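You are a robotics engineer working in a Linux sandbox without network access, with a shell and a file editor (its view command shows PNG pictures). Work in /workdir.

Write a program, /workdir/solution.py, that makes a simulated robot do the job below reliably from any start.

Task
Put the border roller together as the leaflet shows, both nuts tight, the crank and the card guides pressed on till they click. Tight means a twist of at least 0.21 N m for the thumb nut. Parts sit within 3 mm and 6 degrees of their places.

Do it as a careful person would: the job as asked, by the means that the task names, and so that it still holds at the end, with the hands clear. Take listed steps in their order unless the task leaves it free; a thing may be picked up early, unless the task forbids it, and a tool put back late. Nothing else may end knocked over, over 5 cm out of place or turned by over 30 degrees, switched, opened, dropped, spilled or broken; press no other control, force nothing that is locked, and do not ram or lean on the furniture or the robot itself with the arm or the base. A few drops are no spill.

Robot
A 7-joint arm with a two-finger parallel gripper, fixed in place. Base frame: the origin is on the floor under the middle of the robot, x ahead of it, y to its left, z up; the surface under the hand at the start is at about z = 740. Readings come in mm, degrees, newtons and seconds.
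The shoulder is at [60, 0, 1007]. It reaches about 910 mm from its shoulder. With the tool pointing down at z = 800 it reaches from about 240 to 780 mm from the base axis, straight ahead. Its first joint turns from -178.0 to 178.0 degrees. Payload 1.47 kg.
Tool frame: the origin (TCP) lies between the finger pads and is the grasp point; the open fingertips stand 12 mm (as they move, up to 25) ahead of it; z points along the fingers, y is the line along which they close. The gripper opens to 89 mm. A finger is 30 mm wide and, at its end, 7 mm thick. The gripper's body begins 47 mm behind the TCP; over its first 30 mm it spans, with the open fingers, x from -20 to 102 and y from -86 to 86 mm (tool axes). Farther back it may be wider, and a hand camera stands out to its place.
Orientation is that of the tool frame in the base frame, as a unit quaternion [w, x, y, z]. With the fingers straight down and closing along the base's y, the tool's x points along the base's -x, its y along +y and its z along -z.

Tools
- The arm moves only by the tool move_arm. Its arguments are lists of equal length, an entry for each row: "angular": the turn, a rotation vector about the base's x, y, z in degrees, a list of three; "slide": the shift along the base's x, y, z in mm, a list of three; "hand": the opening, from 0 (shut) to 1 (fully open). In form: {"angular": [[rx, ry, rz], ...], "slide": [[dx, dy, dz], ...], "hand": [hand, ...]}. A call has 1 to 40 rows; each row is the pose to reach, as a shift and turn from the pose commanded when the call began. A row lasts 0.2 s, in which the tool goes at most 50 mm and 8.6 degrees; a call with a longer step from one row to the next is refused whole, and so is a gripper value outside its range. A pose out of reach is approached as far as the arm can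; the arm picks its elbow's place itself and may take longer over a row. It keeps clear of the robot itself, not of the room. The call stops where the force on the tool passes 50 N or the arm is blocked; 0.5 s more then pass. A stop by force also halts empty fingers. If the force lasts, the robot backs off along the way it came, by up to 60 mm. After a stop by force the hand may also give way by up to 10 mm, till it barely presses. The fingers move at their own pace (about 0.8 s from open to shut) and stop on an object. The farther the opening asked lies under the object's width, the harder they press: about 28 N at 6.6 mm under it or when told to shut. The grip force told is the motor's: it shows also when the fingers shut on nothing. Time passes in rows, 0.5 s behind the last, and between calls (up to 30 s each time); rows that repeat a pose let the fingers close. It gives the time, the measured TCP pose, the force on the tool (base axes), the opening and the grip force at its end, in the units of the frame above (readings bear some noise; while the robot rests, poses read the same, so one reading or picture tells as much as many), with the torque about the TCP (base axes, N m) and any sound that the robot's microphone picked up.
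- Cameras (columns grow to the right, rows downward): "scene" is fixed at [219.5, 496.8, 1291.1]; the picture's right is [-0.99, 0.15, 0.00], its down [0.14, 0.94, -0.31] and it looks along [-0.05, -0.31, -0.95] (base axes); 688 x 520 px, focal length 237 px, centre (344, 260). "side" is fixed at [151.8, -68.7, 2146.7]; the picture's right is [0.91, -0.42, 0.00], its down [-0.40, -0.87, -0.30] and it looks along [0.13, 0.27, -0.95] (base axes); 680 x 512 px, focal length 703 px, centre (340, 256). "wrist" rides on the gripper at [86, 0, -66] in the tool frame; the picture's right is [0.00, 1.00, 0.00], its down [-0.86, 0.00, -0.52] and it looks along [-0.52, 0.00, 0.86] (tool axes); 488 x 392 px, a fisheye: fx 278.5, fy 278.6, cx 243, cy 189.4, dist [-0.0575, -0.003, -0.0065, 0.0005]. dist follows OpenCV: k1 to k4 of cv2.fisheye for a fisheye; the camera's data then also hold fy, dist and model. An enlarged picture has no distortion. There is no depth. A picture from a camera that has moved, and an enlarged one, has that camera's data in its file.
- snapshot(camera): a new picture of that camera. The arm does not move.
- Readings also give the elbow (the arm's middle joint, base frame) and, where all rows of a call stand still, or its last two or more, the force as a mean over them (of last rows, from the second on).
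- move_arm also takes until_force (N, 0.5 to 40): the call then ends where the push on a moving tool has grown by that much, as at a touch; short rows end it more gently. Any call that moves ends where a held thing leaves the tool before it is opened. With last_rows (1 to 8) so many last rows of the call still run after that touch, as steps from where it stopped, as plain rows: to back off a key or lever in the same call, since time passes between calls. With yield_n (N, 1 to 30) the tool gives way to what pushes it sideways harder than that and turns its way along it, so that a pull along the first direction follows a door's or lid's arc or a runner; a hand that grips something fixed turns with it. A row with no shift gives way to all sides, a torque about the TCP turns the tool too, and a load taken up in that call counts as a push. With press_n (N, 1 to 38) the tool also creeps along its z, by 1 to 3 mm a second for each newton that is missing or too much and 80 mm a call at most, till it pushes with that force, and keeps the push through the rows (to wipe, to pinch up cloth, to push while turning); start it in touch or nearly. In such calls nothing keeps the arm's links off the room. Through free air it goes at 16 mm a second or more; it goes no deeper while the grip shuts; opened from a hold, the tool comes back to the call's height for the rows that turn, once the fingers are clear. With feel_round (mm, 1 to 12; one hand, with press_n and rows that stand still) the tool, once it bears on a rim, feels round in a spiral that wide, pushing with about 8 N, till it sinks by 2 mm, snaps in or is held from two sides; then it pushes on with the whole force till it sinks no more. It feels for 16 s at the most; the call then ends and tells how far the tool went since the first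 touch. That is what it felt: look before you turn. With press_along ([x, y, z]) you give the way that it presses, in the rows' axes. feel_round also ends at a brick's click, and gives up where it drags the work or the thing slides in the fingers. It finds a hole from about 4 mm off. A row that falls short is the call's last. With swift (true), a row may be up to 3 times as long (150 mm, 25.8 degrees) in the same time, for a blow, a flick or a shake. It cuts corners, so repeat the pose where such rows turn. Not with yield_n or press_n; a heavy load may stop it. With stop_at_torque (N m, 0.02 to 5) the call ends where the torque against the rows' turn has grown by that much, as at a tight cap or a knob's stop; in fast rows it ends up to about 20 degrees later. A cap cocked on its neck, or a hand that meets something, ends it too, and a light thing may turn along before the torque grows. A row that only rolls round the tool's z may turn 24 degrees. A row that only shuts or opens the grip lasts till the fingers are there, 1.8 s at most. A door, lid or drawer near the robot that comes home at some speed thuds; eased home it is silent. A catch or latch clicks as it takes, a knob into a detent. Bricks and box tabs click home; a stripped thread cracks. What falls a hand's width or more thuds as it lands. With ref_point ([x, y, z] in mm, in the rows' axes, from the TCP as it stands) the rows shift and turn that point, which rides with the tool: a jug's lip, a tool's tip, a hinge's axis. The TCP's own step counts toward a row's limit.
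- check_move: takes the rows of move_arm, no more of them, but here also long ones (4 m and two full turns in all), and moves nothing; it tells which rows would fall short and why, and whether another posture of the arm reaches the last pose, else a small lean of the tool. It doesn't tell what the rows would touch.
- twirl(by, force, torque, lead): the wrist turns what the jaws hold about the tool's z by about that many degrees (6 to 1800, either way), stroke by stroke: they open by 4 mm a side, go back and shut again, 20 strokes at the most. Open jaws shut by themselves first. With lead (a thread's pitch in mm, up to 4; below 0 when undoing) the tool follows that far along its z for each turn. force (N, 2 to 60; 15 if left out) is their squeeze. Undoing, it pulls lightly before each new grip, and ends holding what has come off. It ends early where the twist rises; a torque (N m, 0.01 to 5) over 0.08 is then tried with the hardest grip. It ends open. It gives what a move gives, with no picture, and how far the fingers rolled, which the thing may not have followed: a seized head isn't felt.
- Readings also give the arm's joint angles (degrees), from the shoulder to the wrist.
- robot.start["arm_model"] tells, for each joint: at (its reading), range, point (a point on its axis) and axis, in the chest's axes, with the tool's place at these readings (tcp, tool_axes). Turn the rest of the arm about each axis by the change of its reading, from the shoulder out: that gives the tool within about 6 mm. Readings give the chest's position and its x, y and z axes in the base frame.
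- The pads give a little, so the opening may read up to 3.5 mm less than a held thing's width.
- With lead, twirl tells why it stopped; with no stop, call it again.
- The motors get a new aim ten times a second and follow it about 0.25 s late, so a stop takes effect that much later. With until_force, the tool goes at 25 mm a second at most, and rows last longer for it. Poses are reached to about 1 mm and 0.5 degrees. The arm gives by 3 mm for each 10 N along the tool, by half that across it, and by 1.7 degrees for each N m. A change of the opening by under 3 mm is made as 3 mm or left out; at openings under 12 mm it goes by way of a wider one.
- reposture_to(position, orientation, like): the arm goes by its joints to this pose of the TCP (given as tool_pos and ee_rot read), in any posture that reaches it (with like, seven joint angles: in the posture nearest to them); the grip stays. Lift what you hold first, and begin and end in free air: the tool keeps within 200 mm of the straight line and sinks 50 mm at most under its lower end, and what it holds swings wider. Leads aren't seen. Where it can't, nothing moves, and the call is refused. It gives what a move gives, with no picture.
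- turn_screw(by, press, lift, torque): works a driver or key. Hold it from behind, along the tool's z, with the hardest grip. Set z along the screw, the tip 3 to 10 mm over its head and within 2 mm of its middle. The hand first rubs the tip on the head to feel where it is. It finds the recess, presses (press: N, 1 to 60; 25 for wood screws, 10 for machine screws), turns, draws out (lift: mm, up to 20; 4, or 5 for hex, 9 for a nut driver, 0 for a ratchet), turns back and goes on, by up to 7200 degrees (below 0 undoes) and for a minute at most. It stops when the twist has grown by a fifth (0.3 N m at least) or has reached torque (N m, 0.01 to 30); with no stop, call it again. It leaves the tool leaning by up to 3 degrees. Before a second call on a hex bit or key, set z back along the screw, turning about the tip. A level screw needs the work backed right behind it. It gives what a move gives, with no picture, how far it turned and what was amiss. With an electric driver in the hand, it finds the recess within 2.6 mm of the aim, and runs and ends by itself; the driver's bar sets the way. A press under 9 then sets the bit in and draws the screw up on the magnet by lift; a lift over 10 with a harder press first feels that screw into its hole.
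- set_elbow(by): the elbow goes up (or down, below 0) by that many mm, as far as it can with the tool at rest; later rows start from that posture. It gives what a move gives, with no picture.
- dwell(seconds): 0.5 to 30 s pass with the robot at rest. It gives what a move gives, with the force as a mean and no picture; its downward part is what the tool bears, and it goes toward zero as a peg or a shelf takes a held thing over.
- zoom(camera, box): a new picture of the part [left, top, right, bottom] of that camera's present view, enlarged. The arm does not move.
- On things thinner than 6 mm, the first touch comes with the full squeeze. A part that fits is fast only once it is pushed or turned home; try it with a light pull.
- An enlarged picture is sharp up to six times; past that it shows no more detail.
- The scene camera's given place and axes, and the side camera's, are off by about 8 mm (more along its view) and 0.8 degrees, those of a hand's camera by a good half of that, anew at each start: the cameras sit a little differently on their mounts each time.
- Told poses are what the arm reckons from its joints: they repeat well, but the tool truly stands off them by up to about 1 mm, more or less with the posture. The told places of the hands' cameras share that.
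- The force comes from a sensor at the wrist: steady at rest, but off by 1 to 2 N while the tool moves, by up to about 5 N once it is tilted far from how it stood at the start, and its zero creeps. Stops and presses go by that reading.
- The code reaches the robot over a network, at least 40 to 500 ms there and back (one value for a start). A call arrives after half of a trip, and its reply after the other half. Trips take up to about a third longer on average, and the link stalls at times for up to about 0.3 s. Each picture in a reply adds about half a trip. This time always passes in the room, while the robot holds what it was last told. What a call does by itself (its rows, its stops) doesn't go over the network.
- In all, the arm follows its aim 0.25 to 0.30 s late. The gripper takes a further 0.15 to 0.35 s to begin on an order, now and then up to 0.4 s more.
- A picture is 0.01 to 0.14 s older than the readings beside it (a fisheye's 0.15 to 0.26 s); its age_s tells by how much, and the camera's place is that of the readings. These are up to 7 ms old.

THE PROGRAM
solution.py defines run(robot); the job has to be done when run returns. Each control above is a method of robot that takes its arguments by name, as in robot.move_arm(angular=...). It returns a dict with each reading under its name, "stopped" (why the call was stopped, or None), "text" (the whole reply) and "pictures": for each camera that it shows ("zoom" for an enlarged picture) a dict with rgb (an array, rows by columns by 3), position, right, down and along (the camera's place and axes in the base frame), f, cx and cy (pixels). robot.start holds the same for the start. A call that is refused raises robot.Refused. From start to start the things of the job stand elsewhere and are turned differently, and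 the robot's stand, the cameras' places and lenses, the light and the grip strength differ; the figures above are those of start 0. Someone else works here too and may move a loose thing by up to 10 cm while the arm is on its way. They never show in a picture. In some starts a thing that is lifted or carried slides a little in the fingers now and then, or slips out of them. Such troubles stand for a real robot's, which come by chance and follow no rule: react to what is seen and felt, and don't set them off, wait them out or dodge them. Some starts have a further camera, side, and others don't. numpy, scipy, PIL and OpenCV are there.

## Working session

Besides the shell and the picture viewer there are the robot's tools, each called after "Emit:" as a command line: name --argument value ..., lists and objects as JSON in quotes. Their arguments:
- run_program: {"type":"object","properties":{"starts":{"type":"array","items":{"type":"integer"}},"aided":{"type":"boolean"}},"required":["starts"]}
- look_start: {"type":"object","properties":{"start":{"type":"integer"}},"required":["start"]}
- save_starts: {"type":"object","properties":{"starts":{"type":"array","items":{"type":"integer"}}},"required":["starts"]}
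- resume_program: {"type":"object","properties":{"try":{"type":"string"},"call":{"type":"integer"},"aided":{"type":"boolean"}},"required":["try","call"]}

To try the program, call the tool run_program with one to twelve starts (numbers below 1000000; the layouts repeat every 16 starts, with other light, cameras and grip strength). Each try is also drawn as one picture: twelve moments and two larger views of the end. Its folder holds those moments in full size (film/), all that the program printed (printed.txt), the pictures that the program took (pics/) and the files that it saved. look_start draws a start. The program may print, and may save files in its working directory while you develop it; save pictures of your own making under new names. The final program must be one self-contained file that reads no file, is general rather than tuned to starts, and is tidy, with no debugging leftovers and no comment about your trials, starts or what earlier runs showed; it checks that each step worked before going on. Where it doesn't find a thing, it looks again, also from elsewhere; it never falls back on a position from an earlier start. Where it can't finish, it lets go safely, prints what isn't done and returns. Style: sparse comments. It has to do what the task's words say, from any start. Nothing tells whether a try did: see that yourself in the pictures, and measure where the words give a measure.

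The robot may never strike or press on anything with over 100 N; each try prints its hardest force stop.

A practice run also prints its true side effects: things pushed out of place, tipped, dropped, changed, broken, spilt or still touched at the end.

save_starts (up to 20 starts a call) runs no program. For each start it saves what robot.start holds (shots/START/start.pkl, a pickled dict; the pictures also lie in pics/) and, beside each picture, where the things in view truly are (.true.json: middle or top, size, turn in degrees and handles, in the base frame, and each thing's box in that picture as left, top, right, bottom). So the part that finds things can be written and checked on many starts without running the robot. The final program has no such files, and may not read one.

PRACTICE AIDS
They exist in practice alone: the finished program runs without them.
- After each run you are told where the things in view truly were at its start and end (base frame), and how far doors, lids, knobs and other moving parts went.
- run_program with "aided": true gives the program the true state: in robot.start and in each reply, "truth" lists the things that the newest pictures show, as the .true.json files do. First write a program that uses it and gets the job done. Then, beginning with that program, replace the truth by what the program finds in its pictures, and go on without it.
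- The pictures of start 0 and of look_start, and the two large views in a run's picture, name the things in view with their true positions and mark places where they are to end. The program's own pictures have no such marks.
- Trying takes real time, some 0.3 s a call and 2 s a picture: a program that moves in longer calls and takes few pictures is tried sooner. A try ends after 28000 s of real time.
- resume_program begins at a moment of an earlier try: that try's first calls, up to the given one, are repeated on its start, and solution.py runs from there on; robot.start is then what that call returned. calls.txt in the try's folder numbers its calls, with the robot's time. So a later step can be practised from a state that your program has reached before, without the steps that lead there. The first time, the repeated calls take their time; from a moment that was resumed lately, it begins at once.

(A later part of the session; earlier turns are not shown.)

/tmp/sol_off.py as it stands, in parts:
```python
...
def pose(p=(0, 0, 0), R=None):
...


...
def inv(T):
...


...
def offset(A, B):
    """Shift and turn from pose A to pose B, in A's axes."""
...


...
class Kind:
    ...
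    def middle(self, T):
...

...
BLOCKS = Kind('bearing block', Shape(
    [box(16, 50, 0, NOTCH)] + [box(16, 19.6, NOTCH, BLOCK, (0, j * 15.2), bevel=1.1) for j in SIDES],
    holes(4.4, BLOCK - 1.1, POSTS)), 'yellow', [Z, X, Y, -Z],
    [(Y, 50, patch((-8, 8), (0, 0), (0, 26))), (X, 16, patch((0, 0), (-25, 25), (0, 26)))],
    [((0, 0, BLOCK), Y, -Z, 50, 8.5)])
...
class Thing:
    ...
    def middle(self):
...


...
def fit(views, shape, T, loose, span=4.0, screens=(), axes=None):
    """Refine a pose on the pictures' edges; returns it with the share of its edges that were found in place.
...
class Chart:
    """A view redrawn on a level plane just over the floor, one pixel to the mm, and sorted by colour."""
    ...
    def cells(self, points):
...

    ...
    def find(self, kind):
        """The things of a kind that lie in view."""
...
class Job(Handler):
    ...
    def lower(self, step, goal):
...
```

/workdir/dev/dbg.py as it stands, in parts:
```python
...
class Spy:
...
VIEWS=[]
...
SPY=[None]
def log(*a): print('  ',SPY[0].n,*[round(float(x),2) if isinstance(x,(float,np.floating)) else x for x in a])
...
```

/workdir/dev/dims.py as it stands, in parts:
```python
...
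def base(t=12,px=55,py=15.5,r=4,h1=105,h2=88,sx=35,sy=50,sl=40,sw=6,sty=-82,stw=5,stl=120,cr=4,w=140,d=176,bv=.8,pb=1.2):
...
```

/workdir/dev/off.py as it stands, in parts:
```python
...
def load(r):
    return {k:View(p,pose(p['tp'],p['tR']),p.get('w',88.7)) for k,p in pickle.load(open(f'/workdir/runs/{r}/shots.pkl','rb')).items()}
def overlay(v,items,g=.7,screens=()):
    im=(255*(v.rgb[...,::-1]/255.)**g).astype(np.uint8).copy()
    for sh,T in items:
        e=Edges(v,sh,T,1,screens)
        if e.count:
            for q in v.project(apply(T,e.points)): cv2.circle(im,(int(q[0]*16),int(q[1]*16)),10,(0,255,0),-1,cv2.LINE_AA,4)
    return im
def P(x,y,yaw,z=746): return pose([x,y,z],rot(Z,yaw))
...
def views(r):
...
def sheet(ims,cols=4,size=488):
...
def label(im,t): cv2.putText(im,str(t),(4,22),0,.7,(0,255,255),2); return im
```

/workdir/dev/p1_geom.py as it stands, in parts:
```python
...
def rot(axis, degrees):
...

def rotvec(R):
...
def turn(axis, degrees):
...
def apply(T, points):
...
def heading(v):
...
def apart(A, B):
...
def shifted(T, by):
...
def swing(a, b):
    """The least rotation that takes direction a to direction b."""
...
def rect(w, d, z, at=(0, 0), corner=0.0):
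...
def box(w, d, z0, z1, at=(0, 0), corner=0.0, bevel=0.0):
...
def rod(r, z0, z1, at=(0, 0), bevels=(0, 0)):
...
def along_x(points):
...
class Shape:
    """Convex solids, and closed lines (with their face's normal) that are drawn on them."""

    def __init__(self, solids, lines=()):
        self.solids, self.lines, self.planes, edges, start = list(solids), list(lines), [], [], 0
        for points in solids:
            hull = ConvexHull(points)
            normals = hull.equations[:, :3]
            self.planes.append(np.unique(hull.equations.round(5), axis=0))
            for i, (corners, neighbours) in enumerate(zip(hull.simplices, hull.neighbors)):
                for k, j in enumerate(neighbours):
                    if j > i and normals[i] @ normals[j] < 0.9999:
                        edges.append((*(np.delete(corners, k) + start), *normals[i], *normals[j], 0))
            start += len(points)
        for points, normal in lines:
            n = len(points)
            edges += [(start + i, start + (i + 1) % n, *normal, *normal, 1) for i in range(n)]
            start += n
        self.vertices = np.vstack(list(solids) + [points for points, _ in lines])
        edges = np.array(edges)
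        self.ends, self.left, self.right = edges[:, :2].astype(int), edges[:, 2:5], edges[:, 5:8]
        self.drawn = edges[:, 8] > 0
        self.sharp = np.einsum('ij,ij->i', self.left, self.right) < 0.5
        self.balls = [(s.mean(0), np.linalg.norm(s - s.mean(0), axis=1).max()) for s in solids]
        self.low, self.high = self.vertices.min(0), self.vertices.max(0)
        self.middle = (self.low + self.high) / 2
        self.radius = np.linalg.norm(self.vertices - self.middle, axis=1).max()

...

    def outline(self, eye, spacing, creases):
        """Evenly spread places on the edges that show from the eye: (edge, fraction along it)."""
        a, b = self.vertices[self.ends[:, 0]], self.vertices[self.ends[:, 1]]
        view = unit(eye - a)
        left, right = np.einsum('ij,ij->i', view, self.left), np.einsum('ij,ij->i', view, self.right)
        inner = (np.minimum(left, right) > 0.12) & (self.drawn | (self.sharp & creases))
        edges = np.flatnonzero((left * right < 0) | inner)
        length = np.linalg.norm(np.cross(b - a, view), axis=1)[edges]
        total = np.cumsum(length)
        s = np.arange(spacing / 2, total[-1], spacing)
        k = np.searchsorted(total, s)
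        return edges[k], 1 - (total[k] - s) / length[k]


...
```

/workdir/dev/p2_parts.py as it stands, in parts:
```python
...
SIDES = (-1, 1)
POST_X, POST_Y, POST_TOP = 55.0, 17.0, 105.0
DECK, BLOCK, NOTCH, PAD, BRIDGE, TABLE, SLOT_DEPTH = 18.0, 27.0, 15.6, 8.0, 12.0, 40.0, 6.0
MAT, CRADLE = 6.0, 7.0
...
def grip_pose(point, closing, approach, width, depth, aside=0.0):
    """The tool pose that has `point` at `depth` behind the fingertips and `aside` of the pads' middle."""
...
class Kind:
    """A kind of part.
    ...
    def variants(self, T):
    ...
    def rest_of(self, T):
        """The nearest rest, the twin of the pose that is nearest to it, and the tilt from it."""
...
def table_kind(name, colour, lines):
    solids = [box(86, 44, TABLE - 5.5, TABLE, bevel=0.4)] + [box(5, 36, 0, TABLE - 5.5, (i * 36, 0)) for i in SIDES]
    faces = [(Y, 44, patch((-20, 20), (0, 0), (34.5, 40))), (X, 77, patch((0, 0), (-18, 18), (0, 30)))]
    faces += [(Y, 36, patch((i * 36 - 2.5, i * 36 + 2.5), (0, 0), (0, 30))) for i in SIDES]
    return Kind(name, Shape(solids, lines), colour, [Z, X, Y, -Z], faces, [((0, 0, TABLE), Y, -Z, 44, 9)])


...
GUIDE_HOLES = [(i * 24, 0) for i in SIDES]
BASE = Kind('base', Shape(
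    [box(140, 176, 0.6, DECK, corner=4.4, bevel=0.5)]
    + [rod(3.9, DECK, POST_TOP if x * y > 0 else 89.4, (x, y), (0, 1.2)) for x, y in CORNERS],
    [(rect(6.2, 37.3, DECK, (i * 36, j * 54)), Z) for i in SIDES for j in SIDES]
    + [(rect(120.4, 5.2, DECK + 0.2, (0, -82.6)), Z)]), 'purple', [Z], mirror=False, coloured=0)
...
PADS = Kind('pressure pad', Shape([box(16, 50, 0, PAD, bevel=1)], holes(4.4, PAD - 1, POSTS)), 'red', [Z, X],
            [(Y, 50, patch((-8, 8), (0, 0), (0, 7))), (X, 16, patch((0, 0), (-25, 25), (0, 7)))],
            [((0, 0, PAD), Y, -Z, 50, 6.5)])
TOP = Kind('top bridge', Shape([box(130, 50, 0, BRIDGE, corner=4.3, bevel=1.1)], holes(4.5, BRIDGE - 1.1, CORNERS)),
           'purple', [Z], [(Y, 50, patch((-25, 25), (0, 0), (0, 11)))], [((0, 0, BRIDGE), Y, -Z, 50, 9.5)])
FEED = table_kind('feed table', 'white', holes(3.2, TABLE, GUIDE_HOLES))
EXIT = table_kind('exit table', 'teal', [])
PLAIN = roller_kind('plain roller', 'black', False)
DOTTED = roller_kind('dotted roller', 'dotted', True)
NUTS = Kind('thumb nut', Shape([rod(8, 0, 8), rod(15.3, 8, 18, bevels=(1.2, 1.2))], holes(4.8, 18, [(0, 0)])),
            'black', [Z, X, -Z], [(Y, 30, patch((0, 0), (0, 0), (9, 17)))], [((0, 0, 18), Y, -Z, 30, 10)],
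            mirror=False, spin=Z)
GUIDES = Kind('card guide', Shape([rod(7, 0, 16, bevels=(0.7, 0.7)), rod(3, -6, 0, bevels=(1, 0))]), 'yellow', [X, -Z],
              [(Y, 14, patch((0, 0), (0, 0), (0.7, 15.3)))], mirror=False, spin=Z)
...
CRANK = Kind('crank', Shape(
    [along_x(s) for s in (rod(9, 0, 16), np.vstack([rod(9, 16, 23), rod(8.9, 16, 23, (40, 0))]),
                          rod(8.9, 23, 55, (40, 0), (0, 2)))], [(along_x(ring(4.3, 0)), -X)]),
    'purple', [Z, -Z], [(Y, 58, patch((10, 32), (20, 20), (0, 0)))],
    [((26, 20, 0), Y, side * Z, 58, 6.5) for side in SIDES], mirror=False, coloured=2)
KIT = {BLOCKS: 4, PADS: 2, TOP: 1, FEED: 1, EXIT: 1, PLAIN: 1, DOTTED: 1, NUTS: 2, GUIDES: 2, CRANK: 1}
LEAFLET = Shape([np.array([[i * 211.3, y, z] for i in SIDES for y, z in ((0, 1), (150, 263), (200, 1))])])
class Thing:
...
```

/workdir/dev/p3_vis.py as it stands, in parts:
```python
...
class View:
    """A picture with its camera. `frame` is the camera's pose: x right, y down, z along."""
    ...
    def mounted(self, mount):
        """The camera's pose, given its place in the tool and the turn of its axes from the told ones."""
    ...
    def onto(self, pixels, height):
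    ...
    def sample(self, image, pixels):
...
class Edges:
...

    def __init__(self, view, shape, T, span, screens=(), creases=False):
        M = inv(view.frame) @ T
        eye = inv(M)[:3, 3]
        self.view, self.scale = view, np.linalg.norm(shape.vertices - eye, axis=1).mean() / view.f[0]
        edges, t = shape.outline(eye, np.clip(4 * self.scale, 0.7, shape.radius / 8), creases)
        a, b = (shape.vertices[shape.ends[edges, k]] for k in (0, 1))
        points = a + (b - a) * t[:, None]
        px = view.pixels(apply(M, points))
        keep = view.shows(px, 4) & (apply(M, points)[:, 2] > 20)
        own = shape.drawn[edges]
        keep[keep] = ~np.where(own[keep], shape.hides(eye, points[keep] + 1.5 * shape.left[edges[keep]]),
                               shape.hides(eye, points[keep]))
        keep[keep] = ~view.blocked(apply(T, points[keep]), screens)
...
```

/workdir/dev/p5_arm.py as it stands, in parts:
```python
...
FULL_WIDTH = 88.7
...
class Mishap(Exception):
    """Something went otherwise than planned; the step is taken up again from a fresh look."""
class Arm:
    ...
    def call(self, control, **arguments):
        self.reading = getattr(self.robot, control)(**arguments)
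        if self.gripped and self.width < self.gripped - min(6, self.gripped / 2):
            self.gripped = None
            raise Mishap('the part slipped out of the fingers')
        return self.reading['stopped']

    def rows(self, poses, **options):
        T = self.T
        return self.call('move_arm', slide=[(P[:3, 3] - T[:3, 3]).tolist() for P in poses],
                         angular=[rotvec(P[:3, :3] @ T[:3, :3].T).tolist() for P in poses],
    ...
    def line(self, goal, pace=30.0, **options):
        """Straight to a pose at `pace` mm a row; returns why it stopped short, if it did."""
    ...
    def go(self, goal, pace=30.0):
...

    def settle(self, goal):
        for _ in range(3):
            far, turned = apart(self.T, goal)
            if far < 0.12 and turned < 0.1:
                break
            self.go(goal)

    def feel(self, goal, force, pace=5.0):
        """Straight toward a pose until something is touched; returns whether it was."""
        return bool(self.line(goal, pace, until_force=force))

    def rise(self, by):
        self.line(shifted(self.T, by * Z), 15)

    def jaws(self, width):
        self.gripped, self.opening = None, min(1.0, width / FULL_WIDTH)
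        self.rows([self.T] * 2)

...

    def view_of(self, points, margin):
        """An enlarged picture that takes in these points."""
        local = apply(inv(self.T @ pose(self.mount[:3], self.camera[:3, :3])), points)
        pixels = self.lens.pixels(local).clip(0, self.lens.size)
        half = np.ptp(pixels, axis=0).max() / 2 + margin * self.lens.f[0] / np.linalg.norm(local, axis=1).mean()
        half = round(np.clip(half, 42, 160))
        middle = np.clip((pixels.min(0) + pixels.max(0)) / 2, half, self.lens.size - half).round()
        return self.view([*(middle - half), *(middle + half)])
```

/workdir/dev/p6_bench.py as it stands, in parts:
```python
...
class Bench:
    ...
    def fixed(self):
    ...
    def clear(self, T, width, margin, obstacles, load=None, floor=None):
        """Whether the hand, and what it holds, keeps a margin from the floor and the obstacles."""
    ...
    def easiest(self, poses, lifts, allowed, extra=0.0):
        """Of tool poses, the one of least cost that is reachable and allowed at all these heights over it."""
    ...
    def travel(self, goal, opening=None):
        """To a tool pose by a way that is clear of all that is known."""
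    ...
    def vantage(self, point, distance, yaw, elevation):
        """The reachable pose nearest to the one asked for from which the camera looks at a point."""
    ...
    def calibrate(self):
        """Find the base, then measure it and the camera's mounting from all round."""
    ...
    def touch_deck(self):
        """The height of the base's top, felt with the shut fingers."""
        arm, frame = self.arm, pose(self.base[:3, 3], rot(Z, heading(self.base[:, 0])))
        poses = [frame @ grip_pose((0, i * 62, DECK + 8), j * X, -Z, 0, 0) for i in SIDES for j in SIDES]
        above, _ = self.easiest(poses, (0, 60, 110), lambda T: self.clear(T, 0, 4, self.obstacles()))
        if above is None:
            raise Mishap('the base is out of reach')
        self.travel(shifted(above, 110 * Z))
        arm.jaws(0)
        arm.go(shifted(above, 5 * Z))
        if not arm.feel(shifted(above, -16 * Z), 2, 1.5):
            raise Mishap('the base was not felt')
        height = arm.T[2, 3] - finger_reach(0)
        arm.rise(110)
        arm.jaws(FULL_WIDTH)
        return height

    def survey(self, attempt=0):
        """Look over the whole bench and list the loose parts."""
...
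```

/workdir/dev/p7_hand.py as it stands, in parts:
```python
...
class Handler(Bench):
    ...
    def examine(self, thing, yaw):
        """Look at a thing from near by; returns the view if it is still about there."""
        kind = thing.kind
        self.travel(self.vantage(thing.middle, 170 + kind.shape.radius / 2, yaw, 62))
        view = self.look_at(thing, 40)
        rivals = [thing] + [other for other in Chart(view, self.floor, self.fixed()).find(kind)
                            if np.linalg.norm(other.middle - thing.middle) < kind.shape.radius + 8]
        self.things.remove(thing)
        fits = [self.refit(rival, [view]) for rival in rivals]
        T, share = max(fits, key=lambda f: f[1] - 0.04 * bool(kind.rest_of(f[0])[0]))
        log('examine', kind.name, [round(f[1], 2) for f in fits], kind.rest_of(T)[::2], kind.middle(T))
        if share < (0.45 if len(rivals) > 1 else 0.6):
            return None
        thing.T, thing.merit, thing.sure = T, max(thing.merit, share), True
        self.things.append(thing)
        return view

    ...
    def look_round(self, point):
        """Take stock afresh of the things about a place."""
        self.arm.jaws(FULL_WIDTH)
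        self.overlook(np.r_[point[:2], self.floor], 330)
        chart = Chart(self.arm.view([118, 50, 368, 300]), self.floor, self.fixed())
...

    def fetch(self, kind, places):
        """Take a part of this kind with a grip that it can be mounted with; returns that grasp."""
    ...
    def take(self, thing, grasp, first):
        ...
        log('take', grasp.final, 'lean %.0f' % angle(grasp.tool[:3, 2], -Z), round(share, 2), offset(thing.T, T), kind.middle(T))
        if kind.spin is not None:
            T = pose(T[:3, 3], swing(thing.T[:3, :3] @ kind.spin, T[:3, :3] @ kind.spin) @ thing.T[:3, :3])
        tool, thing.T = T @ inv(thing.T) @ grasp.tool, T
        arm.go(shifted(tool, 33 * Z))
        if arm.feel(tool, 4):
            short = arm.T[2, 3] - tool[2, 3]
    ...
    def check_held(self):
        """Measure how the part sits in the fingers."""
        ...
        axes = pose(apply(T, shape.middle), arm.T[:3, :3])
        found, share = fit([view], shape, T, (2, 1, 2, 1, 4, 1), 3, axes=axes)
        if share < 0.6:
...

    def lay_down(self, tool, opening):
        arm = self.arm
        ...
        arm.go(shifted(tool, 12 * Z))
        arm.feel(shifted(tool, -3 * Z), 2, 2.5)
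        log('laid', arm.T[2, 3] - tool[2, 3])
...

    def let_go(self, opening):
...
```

View /tmp/m.png

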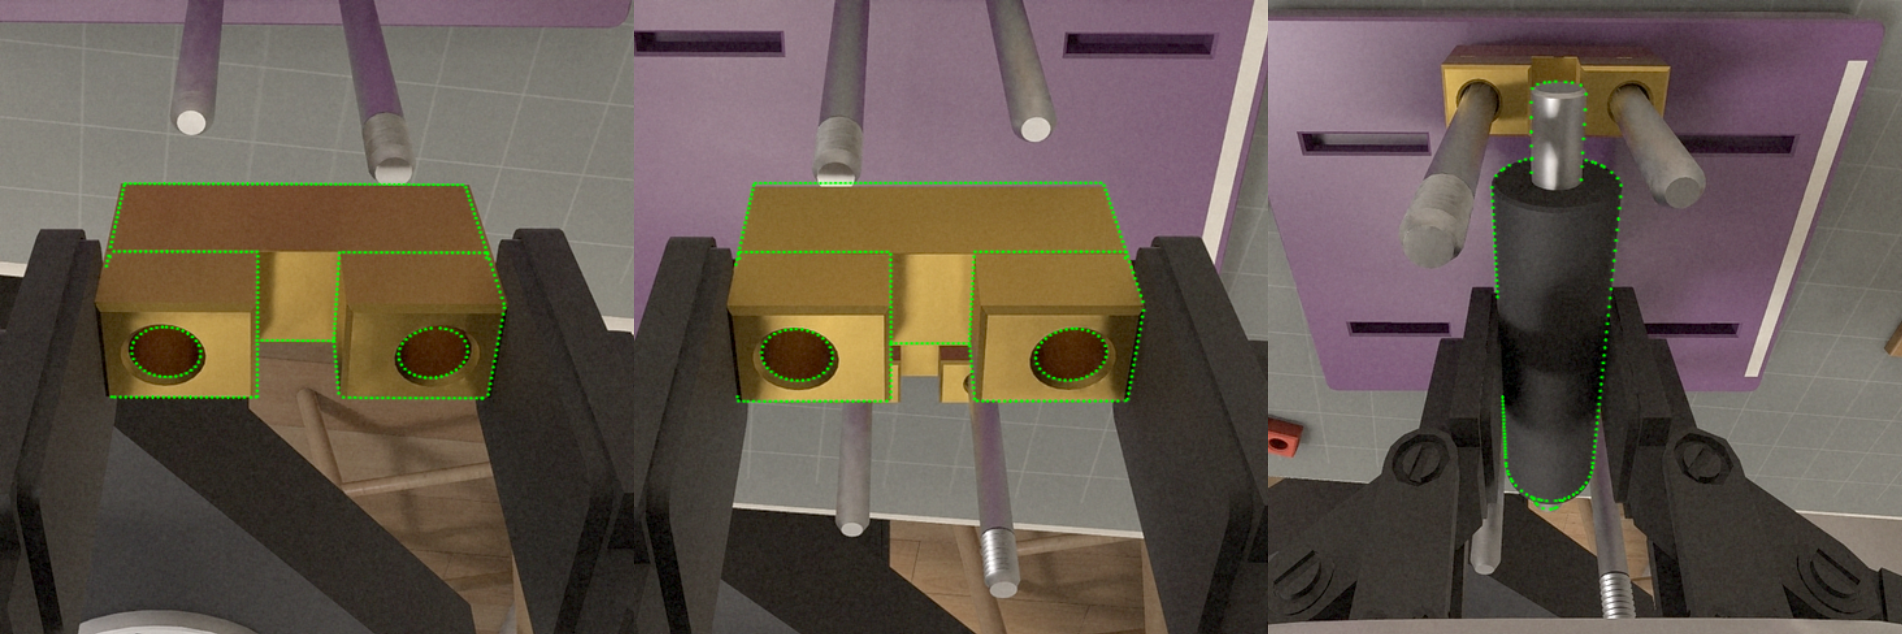

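```bash
cd /workdir; cat > /tmp/f.py <<'E'
import sys; sys.path.insert(0,'/workdir/dev')
from off import *
V,ex=views('010_start0'); ims=[]
for kind,ns,c,yaw in ((BLOCKS,(51,56),(354,506),-23),(BLOCKS,(84,87),(59,399),-124)):
  for n in ns:
    v=V[n]; T0=P(*c,yaw); T0,s0=fit([v],kind.shape,T0,(3,3,.02,.01,.01,3),3); ax=pose(kind.middle(T0),v.tool[:3,:3])
    T,sh=fit([v],kind.shape,T0,(3,3,3,8,8,3),2); print(n,s0,sh,offset(ax,T@inv(T0)@ax))
    ims.append(overlay(v,[(kind.shape,T0)]))
sheet(ims,4,488)
E
python3 /tmp/f.py
```

```text
51 0.8831168831168831 0.9437229437229437 [ 0.04 -0.01 -0.39  0.03 -1.6  -0.06]
56 0.9827586206896551 0.9975308641975309 [ 0.09 -0.01 -0.42 -0.08 -1.66 -0.04]
84 0.9273504273504274 0.9661016949152542 [ 0.42 -0.01 -0.63 -0.12 -1.37  0.16]
87 0.9654320987654321 0.9925925925925926 [ 0.37 -0.05 -0.69  0.13 -1.56  0.23]
```

View /tmp/m.png

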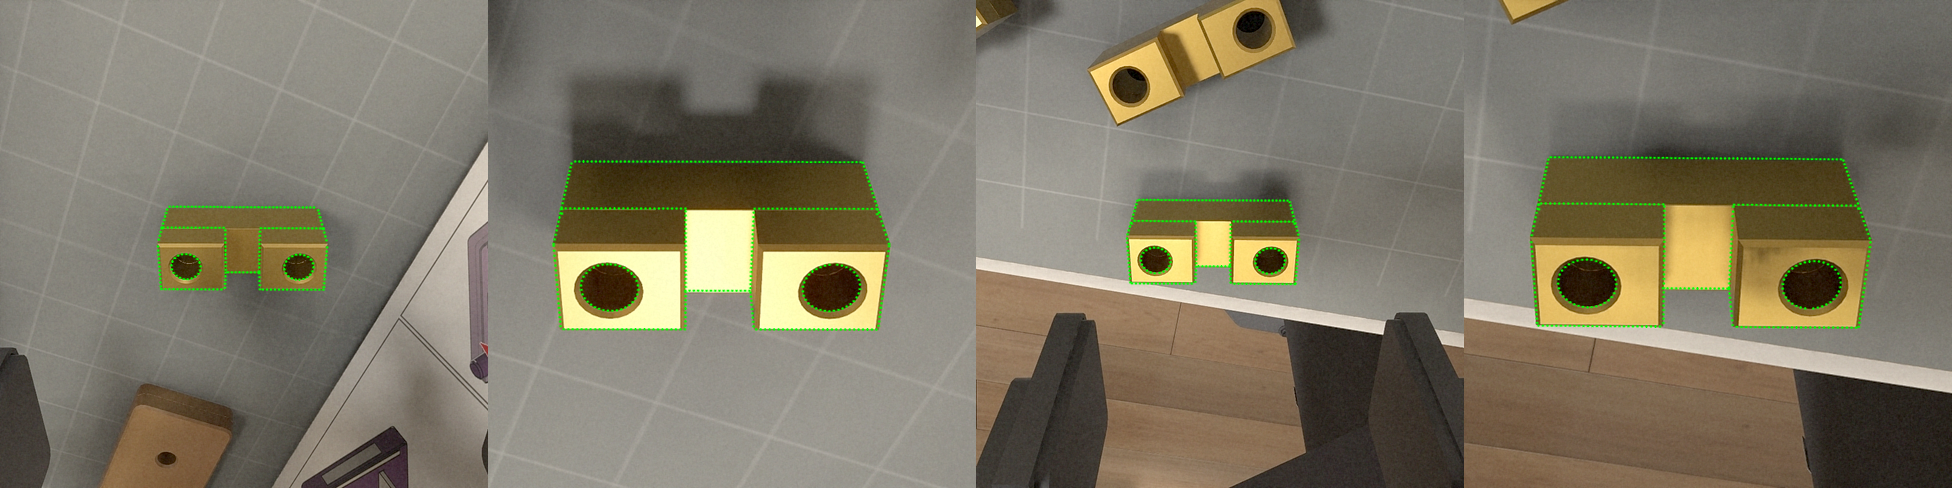

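```bash
cd /workdir; python3 - <<'E'
def sub(p,a,b,cnt=1):
    s=open(p).read(); assert a in s,(p,a); open(p,'w').write(s.replace(a,b))
def cut(p,a,b,new):
    s=open(p).read(); i=s.index(a); j=s.index(b,i) if b else len(s); open(p,'w').write(s[:i]+new+s[j:])
p='dev/p5_arm.py'
cut(p,"    def settle(self","    def feel(self",'''    def settle(self, goal):
        """As near to a pose as the motors' steps of 1 mm and half a degree allow."""
        for _ in range(3):
            T = self.T
            shift, turned = goal[:3, 3] - T[:3, 3], rotvec(goal[:3, :3] @ T[:3, :3].T)
            if np.abs(shift).max() < 0.58 and np.abs(turned).max() < 0.33:
                break
            self.go(pose(T[:3, 3] + shift.round(), rot((2 * turned).round() / 2, 1) @ T[:3, :3]))

''')
cut(p,"    def feel(self","    def rise(self",'''    def feel(self, shift, force, pace=5.0):
        """Shift the tool until something is touched; returns whether it was."""
        return bool(self.line(shifted(self.T, shift), pace, until_force=force))

''')
cut(p,"    def view_of(self",None,'''    def view_of(self, points, margin):
        """An enlarged picture of those points that the hand does not hide."""
        local = apply(inv(self.T @ pose(self.mount[:3], self.camera[:3, :3])), points)
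        pixels = self.lens.pixels(local).clip(0, self.lens.size * [1, 0.8])
        half = np.ptp(pixels, axis=0).max() / 2 + margin * self.lens.f[0] / np.linalg.norm(local, axis=1).mean()
        half = round(np.clip(half, 42, 135))
        middle = np.clip((pixels.min(0) + pixels.max(0)) / 2, half, self.lens.size - half).round()
        return self.view([*(middle - half), *(middle + half)])
''')
sub(p,'''        return self.reading['stopped']
''','''        return self.reading['stopped']

    def heard(self, sound):
        return sound in self.reading['text'].lower()
''')
sub('dev/p6_bench.py',"arm.feel(shifted(above, -16 * Z), 2, 1.5)","arm.feel(-21 * Z, 2, 1.5)")
p='dev/p7_hand.py'
sub(p,'''        arm.go(shifted(tool, 33 * Z))
        if arm.feel(tool, 4):''','''        arm.settle(shifted(tool, 35 * Z))
        if arm.feel(-35 * Z, 4):''')
sub(p,"arm.feel(shifted(tool, -3 * Z), 2, 2.5)","arm.feel(-15 * Z, 2, 2.5)")
cut(p,"        found, share = fit([view], shape, T, (2, 1, 2","    def lay_down",'''        steady, steady_share = fit([view], shape, T, (1.5, 1, 0.1, 0.1, 0.1, 0.5), 3, axes=axes)
        found, share = fit([view], shape, steady, (3, 1, 3, 1, 6, 1), 3, axes=axes)
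        if share < 0.65:
            for shift, tilt in product((0, 5 * X, -5 * X, 5 * Z), (0, -12, 12)):
                moved = axes @ pose(shift + 0 * X, rot(Y, tilt))
                found, share = max((found, share), fit([view], shape, moved @ inv(axes) @ T, (4, 1, 4, 1, 8, 1), 4, axes=moved),
                                   key=lambda f: f[1])
        log('held', round(steady_share, 2), offset(axes, steady @ inv(T) @ axes), round(share, 2), offset(axes, found @ inv(T) @ axes))
        note(held.kind, [view], steady, 'held')
        if share < steady_share + 0.2:
            found, share = steady, steady_share
        if share > 0.35:
            held.T = inv(arm.T) @ found

''')
sub(p,'''        if kind.spin is not None:
            T = pose(''','''        note(kind, [first, second], T, 'mat')
        if kind.spin is not None:
            T = pose(''')
sub(p,'''        self.travel(self.vantage(thing.middle, 170''','''        self.arm.jaws(FULL_WIDTH)
        self.travel(self.vantage(thing.middle, 170''')
sub('dev/p5_arm.py','''        self.gripped, self.opening = None, min(1.0, width / FULL_WIDTH)
        self.rows([self.T] * 2)''','''        before, self.gripped, self.opening = self.opening, None, min(1.0, width / FULL_WIDTH)
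        if self.opening != before:
            self.rows([self.T] * 2)''')
p='dev/p2_parts.py'
sub(p,"DECK, BLOCK, NOTCH, PAD, BRIDGE, TABLE, SLOT_DEPTH = 18.0, 27.0, 15.6, 8.0, 12.0, 40.0, 6.0","DECK, BLOCK, NOTCH, PAD, BRIDGE, TABLE, SLOT_DEPTH = 18.0, 26.6, 15.6, 8.0, 12.0, 40.0, 7.0")
sub(p,"[box(86, 44, TABLE - 5.5, TABLE, bevel=0.4)]","[box(86, 44, TABLE - 5.5, TABLE)]")
sub(p,"Kind(name, Shape(solids, lines), colour, [Z, X, Y, -Z], faces","Kind(name, Shape(solids, lines, creased=True), colour, [Z, X, Y, -Z], faces")
p='dev/p1_geom.py'
sub(p,"def __init__(self, solids, lines=()):","def __init__(self, solids, lines=(), creased=False):")
sub(p,"self.sharp = np.einsum('ij,ij->i', self.left, self.right) < 0.5","self.sharp = (np.einsum('ij,ij->i', self.left, self.right) < 0.5) & creased")
sub(p,"def outline(self, eye, spacing, creases):","def outline(self, eye, spacing):")
sub(p,"(self.drawn | (self.sharp & creases))","(self.drawn | self.sharp)")
p='dev/p3_vis.py'
sub(p,"screens=(), creases=False):","screens=()):"); sub(p,"shape.radius / 8), creases)","shape.radius / 8))")
E
cat >> dev/dbg.py <<'E'
NOTES=[]
def note(kind,views,T,tag): NOTES.append((kind.name,[v.n for v in views],T,tag))
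def dump(extra=None): pickle.dump((VIEWS,extra),open('views.pkl','wb')); pickle.dump(NOTES,open('notes.pkl','wb'))
def load_state(j,path):
    s=pickle.load(open(path,'rb')); K={k.name:k for k in KIT}
    j.arm.mount,j.arm.camera,j.floor,j.base,j.leaflet=[s[k] for k in ('mount','camera','floor','base','leaflet')]
    j.things=[]
    for n,T,m,sure in s['things']: t=Thing(K[n],T,m); t.sure=sure; j.things.append(t)
    j.clutter=[(Shape(c),np.eye(4)) for c in s['clutter']]; j.mounted=[(K[n],T) for n,T in s['mounted']]
    for n,rgb,f,c,dist,frame,told,tool,w in s['chartviews']:
        v=View(dict(rgb=rgb,f=f[0],fy=f[1],cx=c[0],cy=c[1],position=told[:3,3],right=told[:3,0],down=told[:3,1],along=told[:3,2]),tool,w)
        v.c,v.dist,v.frame,v.n=c,dist,frame,-n-1; j.charts.append(Chart(v,j.floor,j.fixed())); VIEWS.append((v.n,rgb,f,c,dist,frame,told,tool,w))
    j.arm.opening=s['opening']
def save_state(j,i):
    ns=[c.view.n for c in j.charts]
    pickle.dump(dict(mount=j.arm.mount,camera=j.arm.camera,floor=j.floor,base=j.base,leaflet=j.leaflet,things=[(t.kind.name,t.T,t.merit,t.sure) for t in j.things],clutter=[c.solids for c,_ in j.clutter],mounted=[(k.name,T) for k,T in j.mounted],chartviews=[v for v in VIEWS if v[0] in ns],opening=j.arm.opening,call=SPY[0].n),open(f'state{i}.pkl','wb'))
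E
cat > dev/p8_job.py <<'E'
# ---------------------------------------------------------------- the job

@dataclass
class Step:
    """A part, its pose on the base, and how far from that pose it first meets anything."""
    kind: Kind
    place: np.ndarray
    entry: float
    proud: float = 0.0

    @property
    def way(self):
        return X if self.kind is CRANK else Z

    def poses(self):
        """The poses, all as good as each other, in which the fingers let go of the part."""
        T = shifted(self.place, self.proud * self.way)
        return [T, T @ turn(X, 180)] if self.kind is CRANK else self.kind.variants(T)


def on_posts(kind, x, y, z):
    return Step(kind, pose((x, y, z)), POST_TOP - z)


UPPER, LID = DECK + BLOCK, DECK + 2 * BLOCK
STEPS = [
    *(on_posts(BLOCKS, i * POST_X, 0, DECK) for i in SIDES),
    Step(PLAIN, pose((0, 0, DECK + NOTCH + 5)), 12),
    *(Step(kind, pose((0, j * 54, DECK - SLOT_DEPTH)), SLOT_DEPTH) for kind, j in ((FEED, -1), (EXIT, 1))),
    *(Step(GUIDES, pose((x, -54, DECK - SLOT_DEPTH + TABLE)), 3, 3) for x, _ in GUIDE_HOLES),
    *(on_posts(BLOCKS, i * POST_X, 0, UPPER) for i in SIDES),
    Step(DOTTED, pose((0, 0, UPPER + NOTCH + 5)), 12),
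    *(on_posts(PADS, i * POST_X, 0, LID) for i in SIDES),
    on_posts(TOP, 0, 0, LID + PAD),
    *(on_posts(NUTS, i * POST_X, i * POST_Y, LID + PAD + BRIDGE) for i in SIDES),
    Step(CRANK, pose((65, 0, UPPER + NOTCH + 5)), 16)]


class Job(Handler):
    def places(self, step):
        """For each grip of the part, the easiest tool pose (on the base) that mounts it, and its cost."""
        obstacles, found = self.obstacles(), []
        for grip, width in step.kind.grips:
            poses = [self.base @ T @ grip for T in step.poses() if (T @ grip)[2, 2] < 0]
            tool, cost = self.easiest(poses, (0, 15, step.entry + 8, step.entry + 30),
                                      lambda T: self.clear(T, width + 7, 0.3, obstacles))
            found.append((None if tool is None else inv(self.base) @ tool, cost))
        return found

    def screens(self):
        items = [(kind.shape, self.base @ T) for kind, T in self.mounted]
        return items + ([(self.held.kind.shape, self.arm.T @ self.held.T)] if self.held else [])

    def check_base(self):
        """Measure the base from where the arm stands."""
        view = self.arm.view_of(apply(self.base, BASE.shape.vertices), 5)
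        T, share = fit([view], BASE.shape, self.base, (2, 2, 0.1, 0.03, 0.03, 1), 3, self.screens())
        log('base', round(share, 2), offset(self.base, T))
        note(BASE, [view], T, 'base')
        if share < 0.4:
            raise Mishap('the base is not where it was')
        self.base = pose([*T[:2, 3], self.floor], rot(Z, heading(T[:, 0])))

    def play(self, kind):
        """How a mounted part stands off its place, as a shift on the base."""
        place = next(T for mounted, T in self.mounted if mounted is kind)
        T = self.base @ place
        near = rect(86, 44, TABLE) if kind is FEED else along_x(rod(13, 40, 81))
        view = self.arm.view_of(apply(T, near), 5)
        screens = [s for s in self.screens() if s[0] is not kind.shape] + [(BASE.shape, self.base)]
        found, share = fit([view], kind.shape, T, (1.5, 1.5, 0.3, 0.1, 0.1, 0.7), 2.5, screens)
        log('play', round(share, 2), offset(T, found))
        note(kind, [view], found, 'play')
        return inv(self.base) @ found @ inv(place) if share > 0.4 else np.eye(4)

    def line_up(self, step, goal):
        """Hold the part just short of its place; returns the tool pose that seats it."""
        way = self.base[:3, :3] @ step.way
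        for _ in range(3):
            self.check_held()
            self.check_base()
            play = self.play(FEED) if step.kind is GUIDES else self.play(DOTTED) if step.kind is CRANK else np.eye(4)
            goal = self.nearest(step, goal)
            tool = self.base @ play @ goal @ inv(self.held.T)
            hover = shifted(tool, (step.entry + 6) * way)
            far, turned = apart(self.arm.T, hover)
            self.arm.settle(hover)
            if far < 4 and turned < 3:
                break
        return tool, way

    def nearest(self, step, goal):
        """The goal, with a round part spun as it is held."""
        spin = step.kind.spin
        if spin is None:
            return goal
        R = (inv(self.base) @ self.arm.T @ self.held.T)[:3, :3]
        return pose(goal[:3, 3], swing(R @ spin, goal[:3, :3] @ spin) @ R)

    def seat(self, step, goal):
        arm = self.arm
        for attempt in range(4):
            tool, way = self.line_up(step, goal)

            def short():
                return (arm.T[:3, 3] - tool[:3, 3]) @ way

            log('hover', offset(tool, shifted(arm.T, -short() * way)))
            touched = arm.feel(-(short() + (0 if step.proud else 3)) * way, 12)
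            log('seat', touched, round(short(), 2), arm.force, arm.reading['text'][:0])
            if step.kind in (NUTS, CRANK):
                return tool
            if short() > 1.5:
                arm.rows([arm.T] * 3, press_n=10, feel_round=2.5, press_along=(-way).tolist())
                log('felt', round(short(), 2), arm.reading['text'][:300])
                if 1.5 < short() < step.entry - 3:
                    arm.feel(-(short() + 3) * way, 12)
            if short() < 1.5:
                return tool
            arm.go(shifted(tool, (step.entry + 6) * way), 8)
        raise Mishap(f'the {step.kind.name} does not go into its place')

    def press_guide(self, step):
        arm = self.arm
        top = apply(self.base @ step.place, 16 * Z)
        poses = [grip_pose(top, rot(Z, a) @ X, -Z, 0, 0) for a in range(0, 360, 15)]
        tool, _ = self.easiest(poses, (5, 40), lambda T: self.clear(T, 0, 4, self.obstacles()))
        self.travel(shifted(tool, 40 * Z), 0)
        arm.settle(shifted(tool, 12 * Z))
        for force in (10, 20, 32):
            arm.feel((tool[2, 3] - 10 - arm.T[2, 3]) * Z, force, 2.5)
            log('press', arm.T[2, 3] - tool[2, 3], arm.reading['text'][:400], list(arm.reading))
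        arm.rise(45)

    def tighten(self, step):
        arm = self.arm
        arm.gripped = None
        for _ in range(5):
            z = arm.T[2, 3]
            arm.call('twirl', by=1800, force=20, torque=0.3, lead=1.25)
            log('twirl', arm.T[2, 3] - z, arm.reading['text'][:700], list(arm.reading))
            if arm.reading['stopped']:
                break
        arm.opening = 0.5

    def push_crank(self, tool):
        arm, way = self.arm, self.base[:3, 0]
        for force in (5, 10, 20):
            arm.feel(-((arm.T[:3, 3] - tool[:3, 3]) @ way + 6) * way, force, 2.5)
            log('push', (arm.T[:3, 3] - tool[:3, 3]) @ way, arm.reading['text'][:400])
            self.check_base()

    def mount(self, step):
        arm, kind = self.arm, step.kind
        grasp = self.fetch(kind, self.places(step))
        goal = min(step.poses(), key=lambda T: apart(T, grasp.to @ self.held.T)[1])
        over = shifted(grasp.to, (step.entry + 8) * step.way)
        self.travel(self.base @ shifted(over, 40 * Z * (kind is CRANK)))
        if kind is CRANK:
            arm.go(self.base @ over, 10)
        tool = self.seat(step, goal)
        if kind is NUTS:
            self.tighten(step)
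        if kind is CRANK:
            self.push_crank(tool)
        self.let_go(grasp.width + 7)
        if kind is GUIDES:
            self.press_guide(step)
        self.mounted.append((kind, step.place))
E
cat > dev/t_2.py <<'E'
RESUME=None
def run(robot):
    robot=SPY[0]=Spy(robot); j=Job(robot); t=_t.process_time(); first=0
    try:
        if RESUME:
            load_state(j,f'/workdir/runs/{RESUME[0]}/state{RESUME[1]}.pkl'); first=RESUME[1]
        else:
            j.calibrate(); print('cal',j.arm.mount,j.base[:3,3],heading(j.base[:,0]),robot.n,_t.process_time()-t)
            j.survey(); print('survey',robot.n,_t.process_time()-t)
            print(' | '.join(k.name[:5]+':'+''.join(' %.2f/%d'%(th.merit,k.rest_of(th.T)[0]) for th in j.things if th.kind is k) for k in KIT))
        for i,step in list(enumerate(STEPS))[first:]:
            print('STEP',i,step.kind.name,robot.n,'%.0f'%(_t.process_time()-t)); save_state(j,i)
            j.mount(step)
    except Exception: traceback.print_exc()
    dump((j.base,j.leaflet,j.floor,robot.start.get('truth')))
E
cd dev; ./mk.sh p[1-8]_*.py dbg.py t_2.py; cd ..; python3 -c "import solution"
cat > /tmp/e2.py <<'E'
import sys; sys.path.insert(0,'/workdir/dev')
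from off import *
V,ex=views(sys.argv[1]); ims=[]
for n in map(int,sys.argv[2:]):
    c=Chart(V[n],ex[2],[(BASE.shape,ex[0]),(LEAFLET,ex[1])]); th=[t for k in KIT for t in c.find(k)]
    print(n,[(t.kind.name[:5],round(t.merit,2)) for t in th])
    im=np.zeros_like(c.rgb,dtype=np.uint8)
    for k,col in dict(mat=(90,90,90),wood=(40,80,130),purple=(200,0,200),red=(0,0,255),teal=(200,200,0),yellow=(0,255,255),white=(255,255,255),black=(255,0,0),dotted=(0,255,0)).items(): im[c.masks[k]>0]=col
    ims+=[label(overlay(V[n],[(t.kind.shape,t.T) for t in th]),n),V[n].sample(im,c.cells(V[n].onto(np.dstack(np.meshgrid(np.arange(488),np.arange(488))),c.height)))]
sheet(ims,4,420)
E
grep -n zoom runs/010_start0/calls.txt | sed -n 7,12p
```

```text
35:35 64.3 s zoom
37:37 67.1 s zoom
40:40 71.5 s zoom
43:43 75.9 s zoom
45:45 78.7 s zoom
48:48 84.0 s zoom
```

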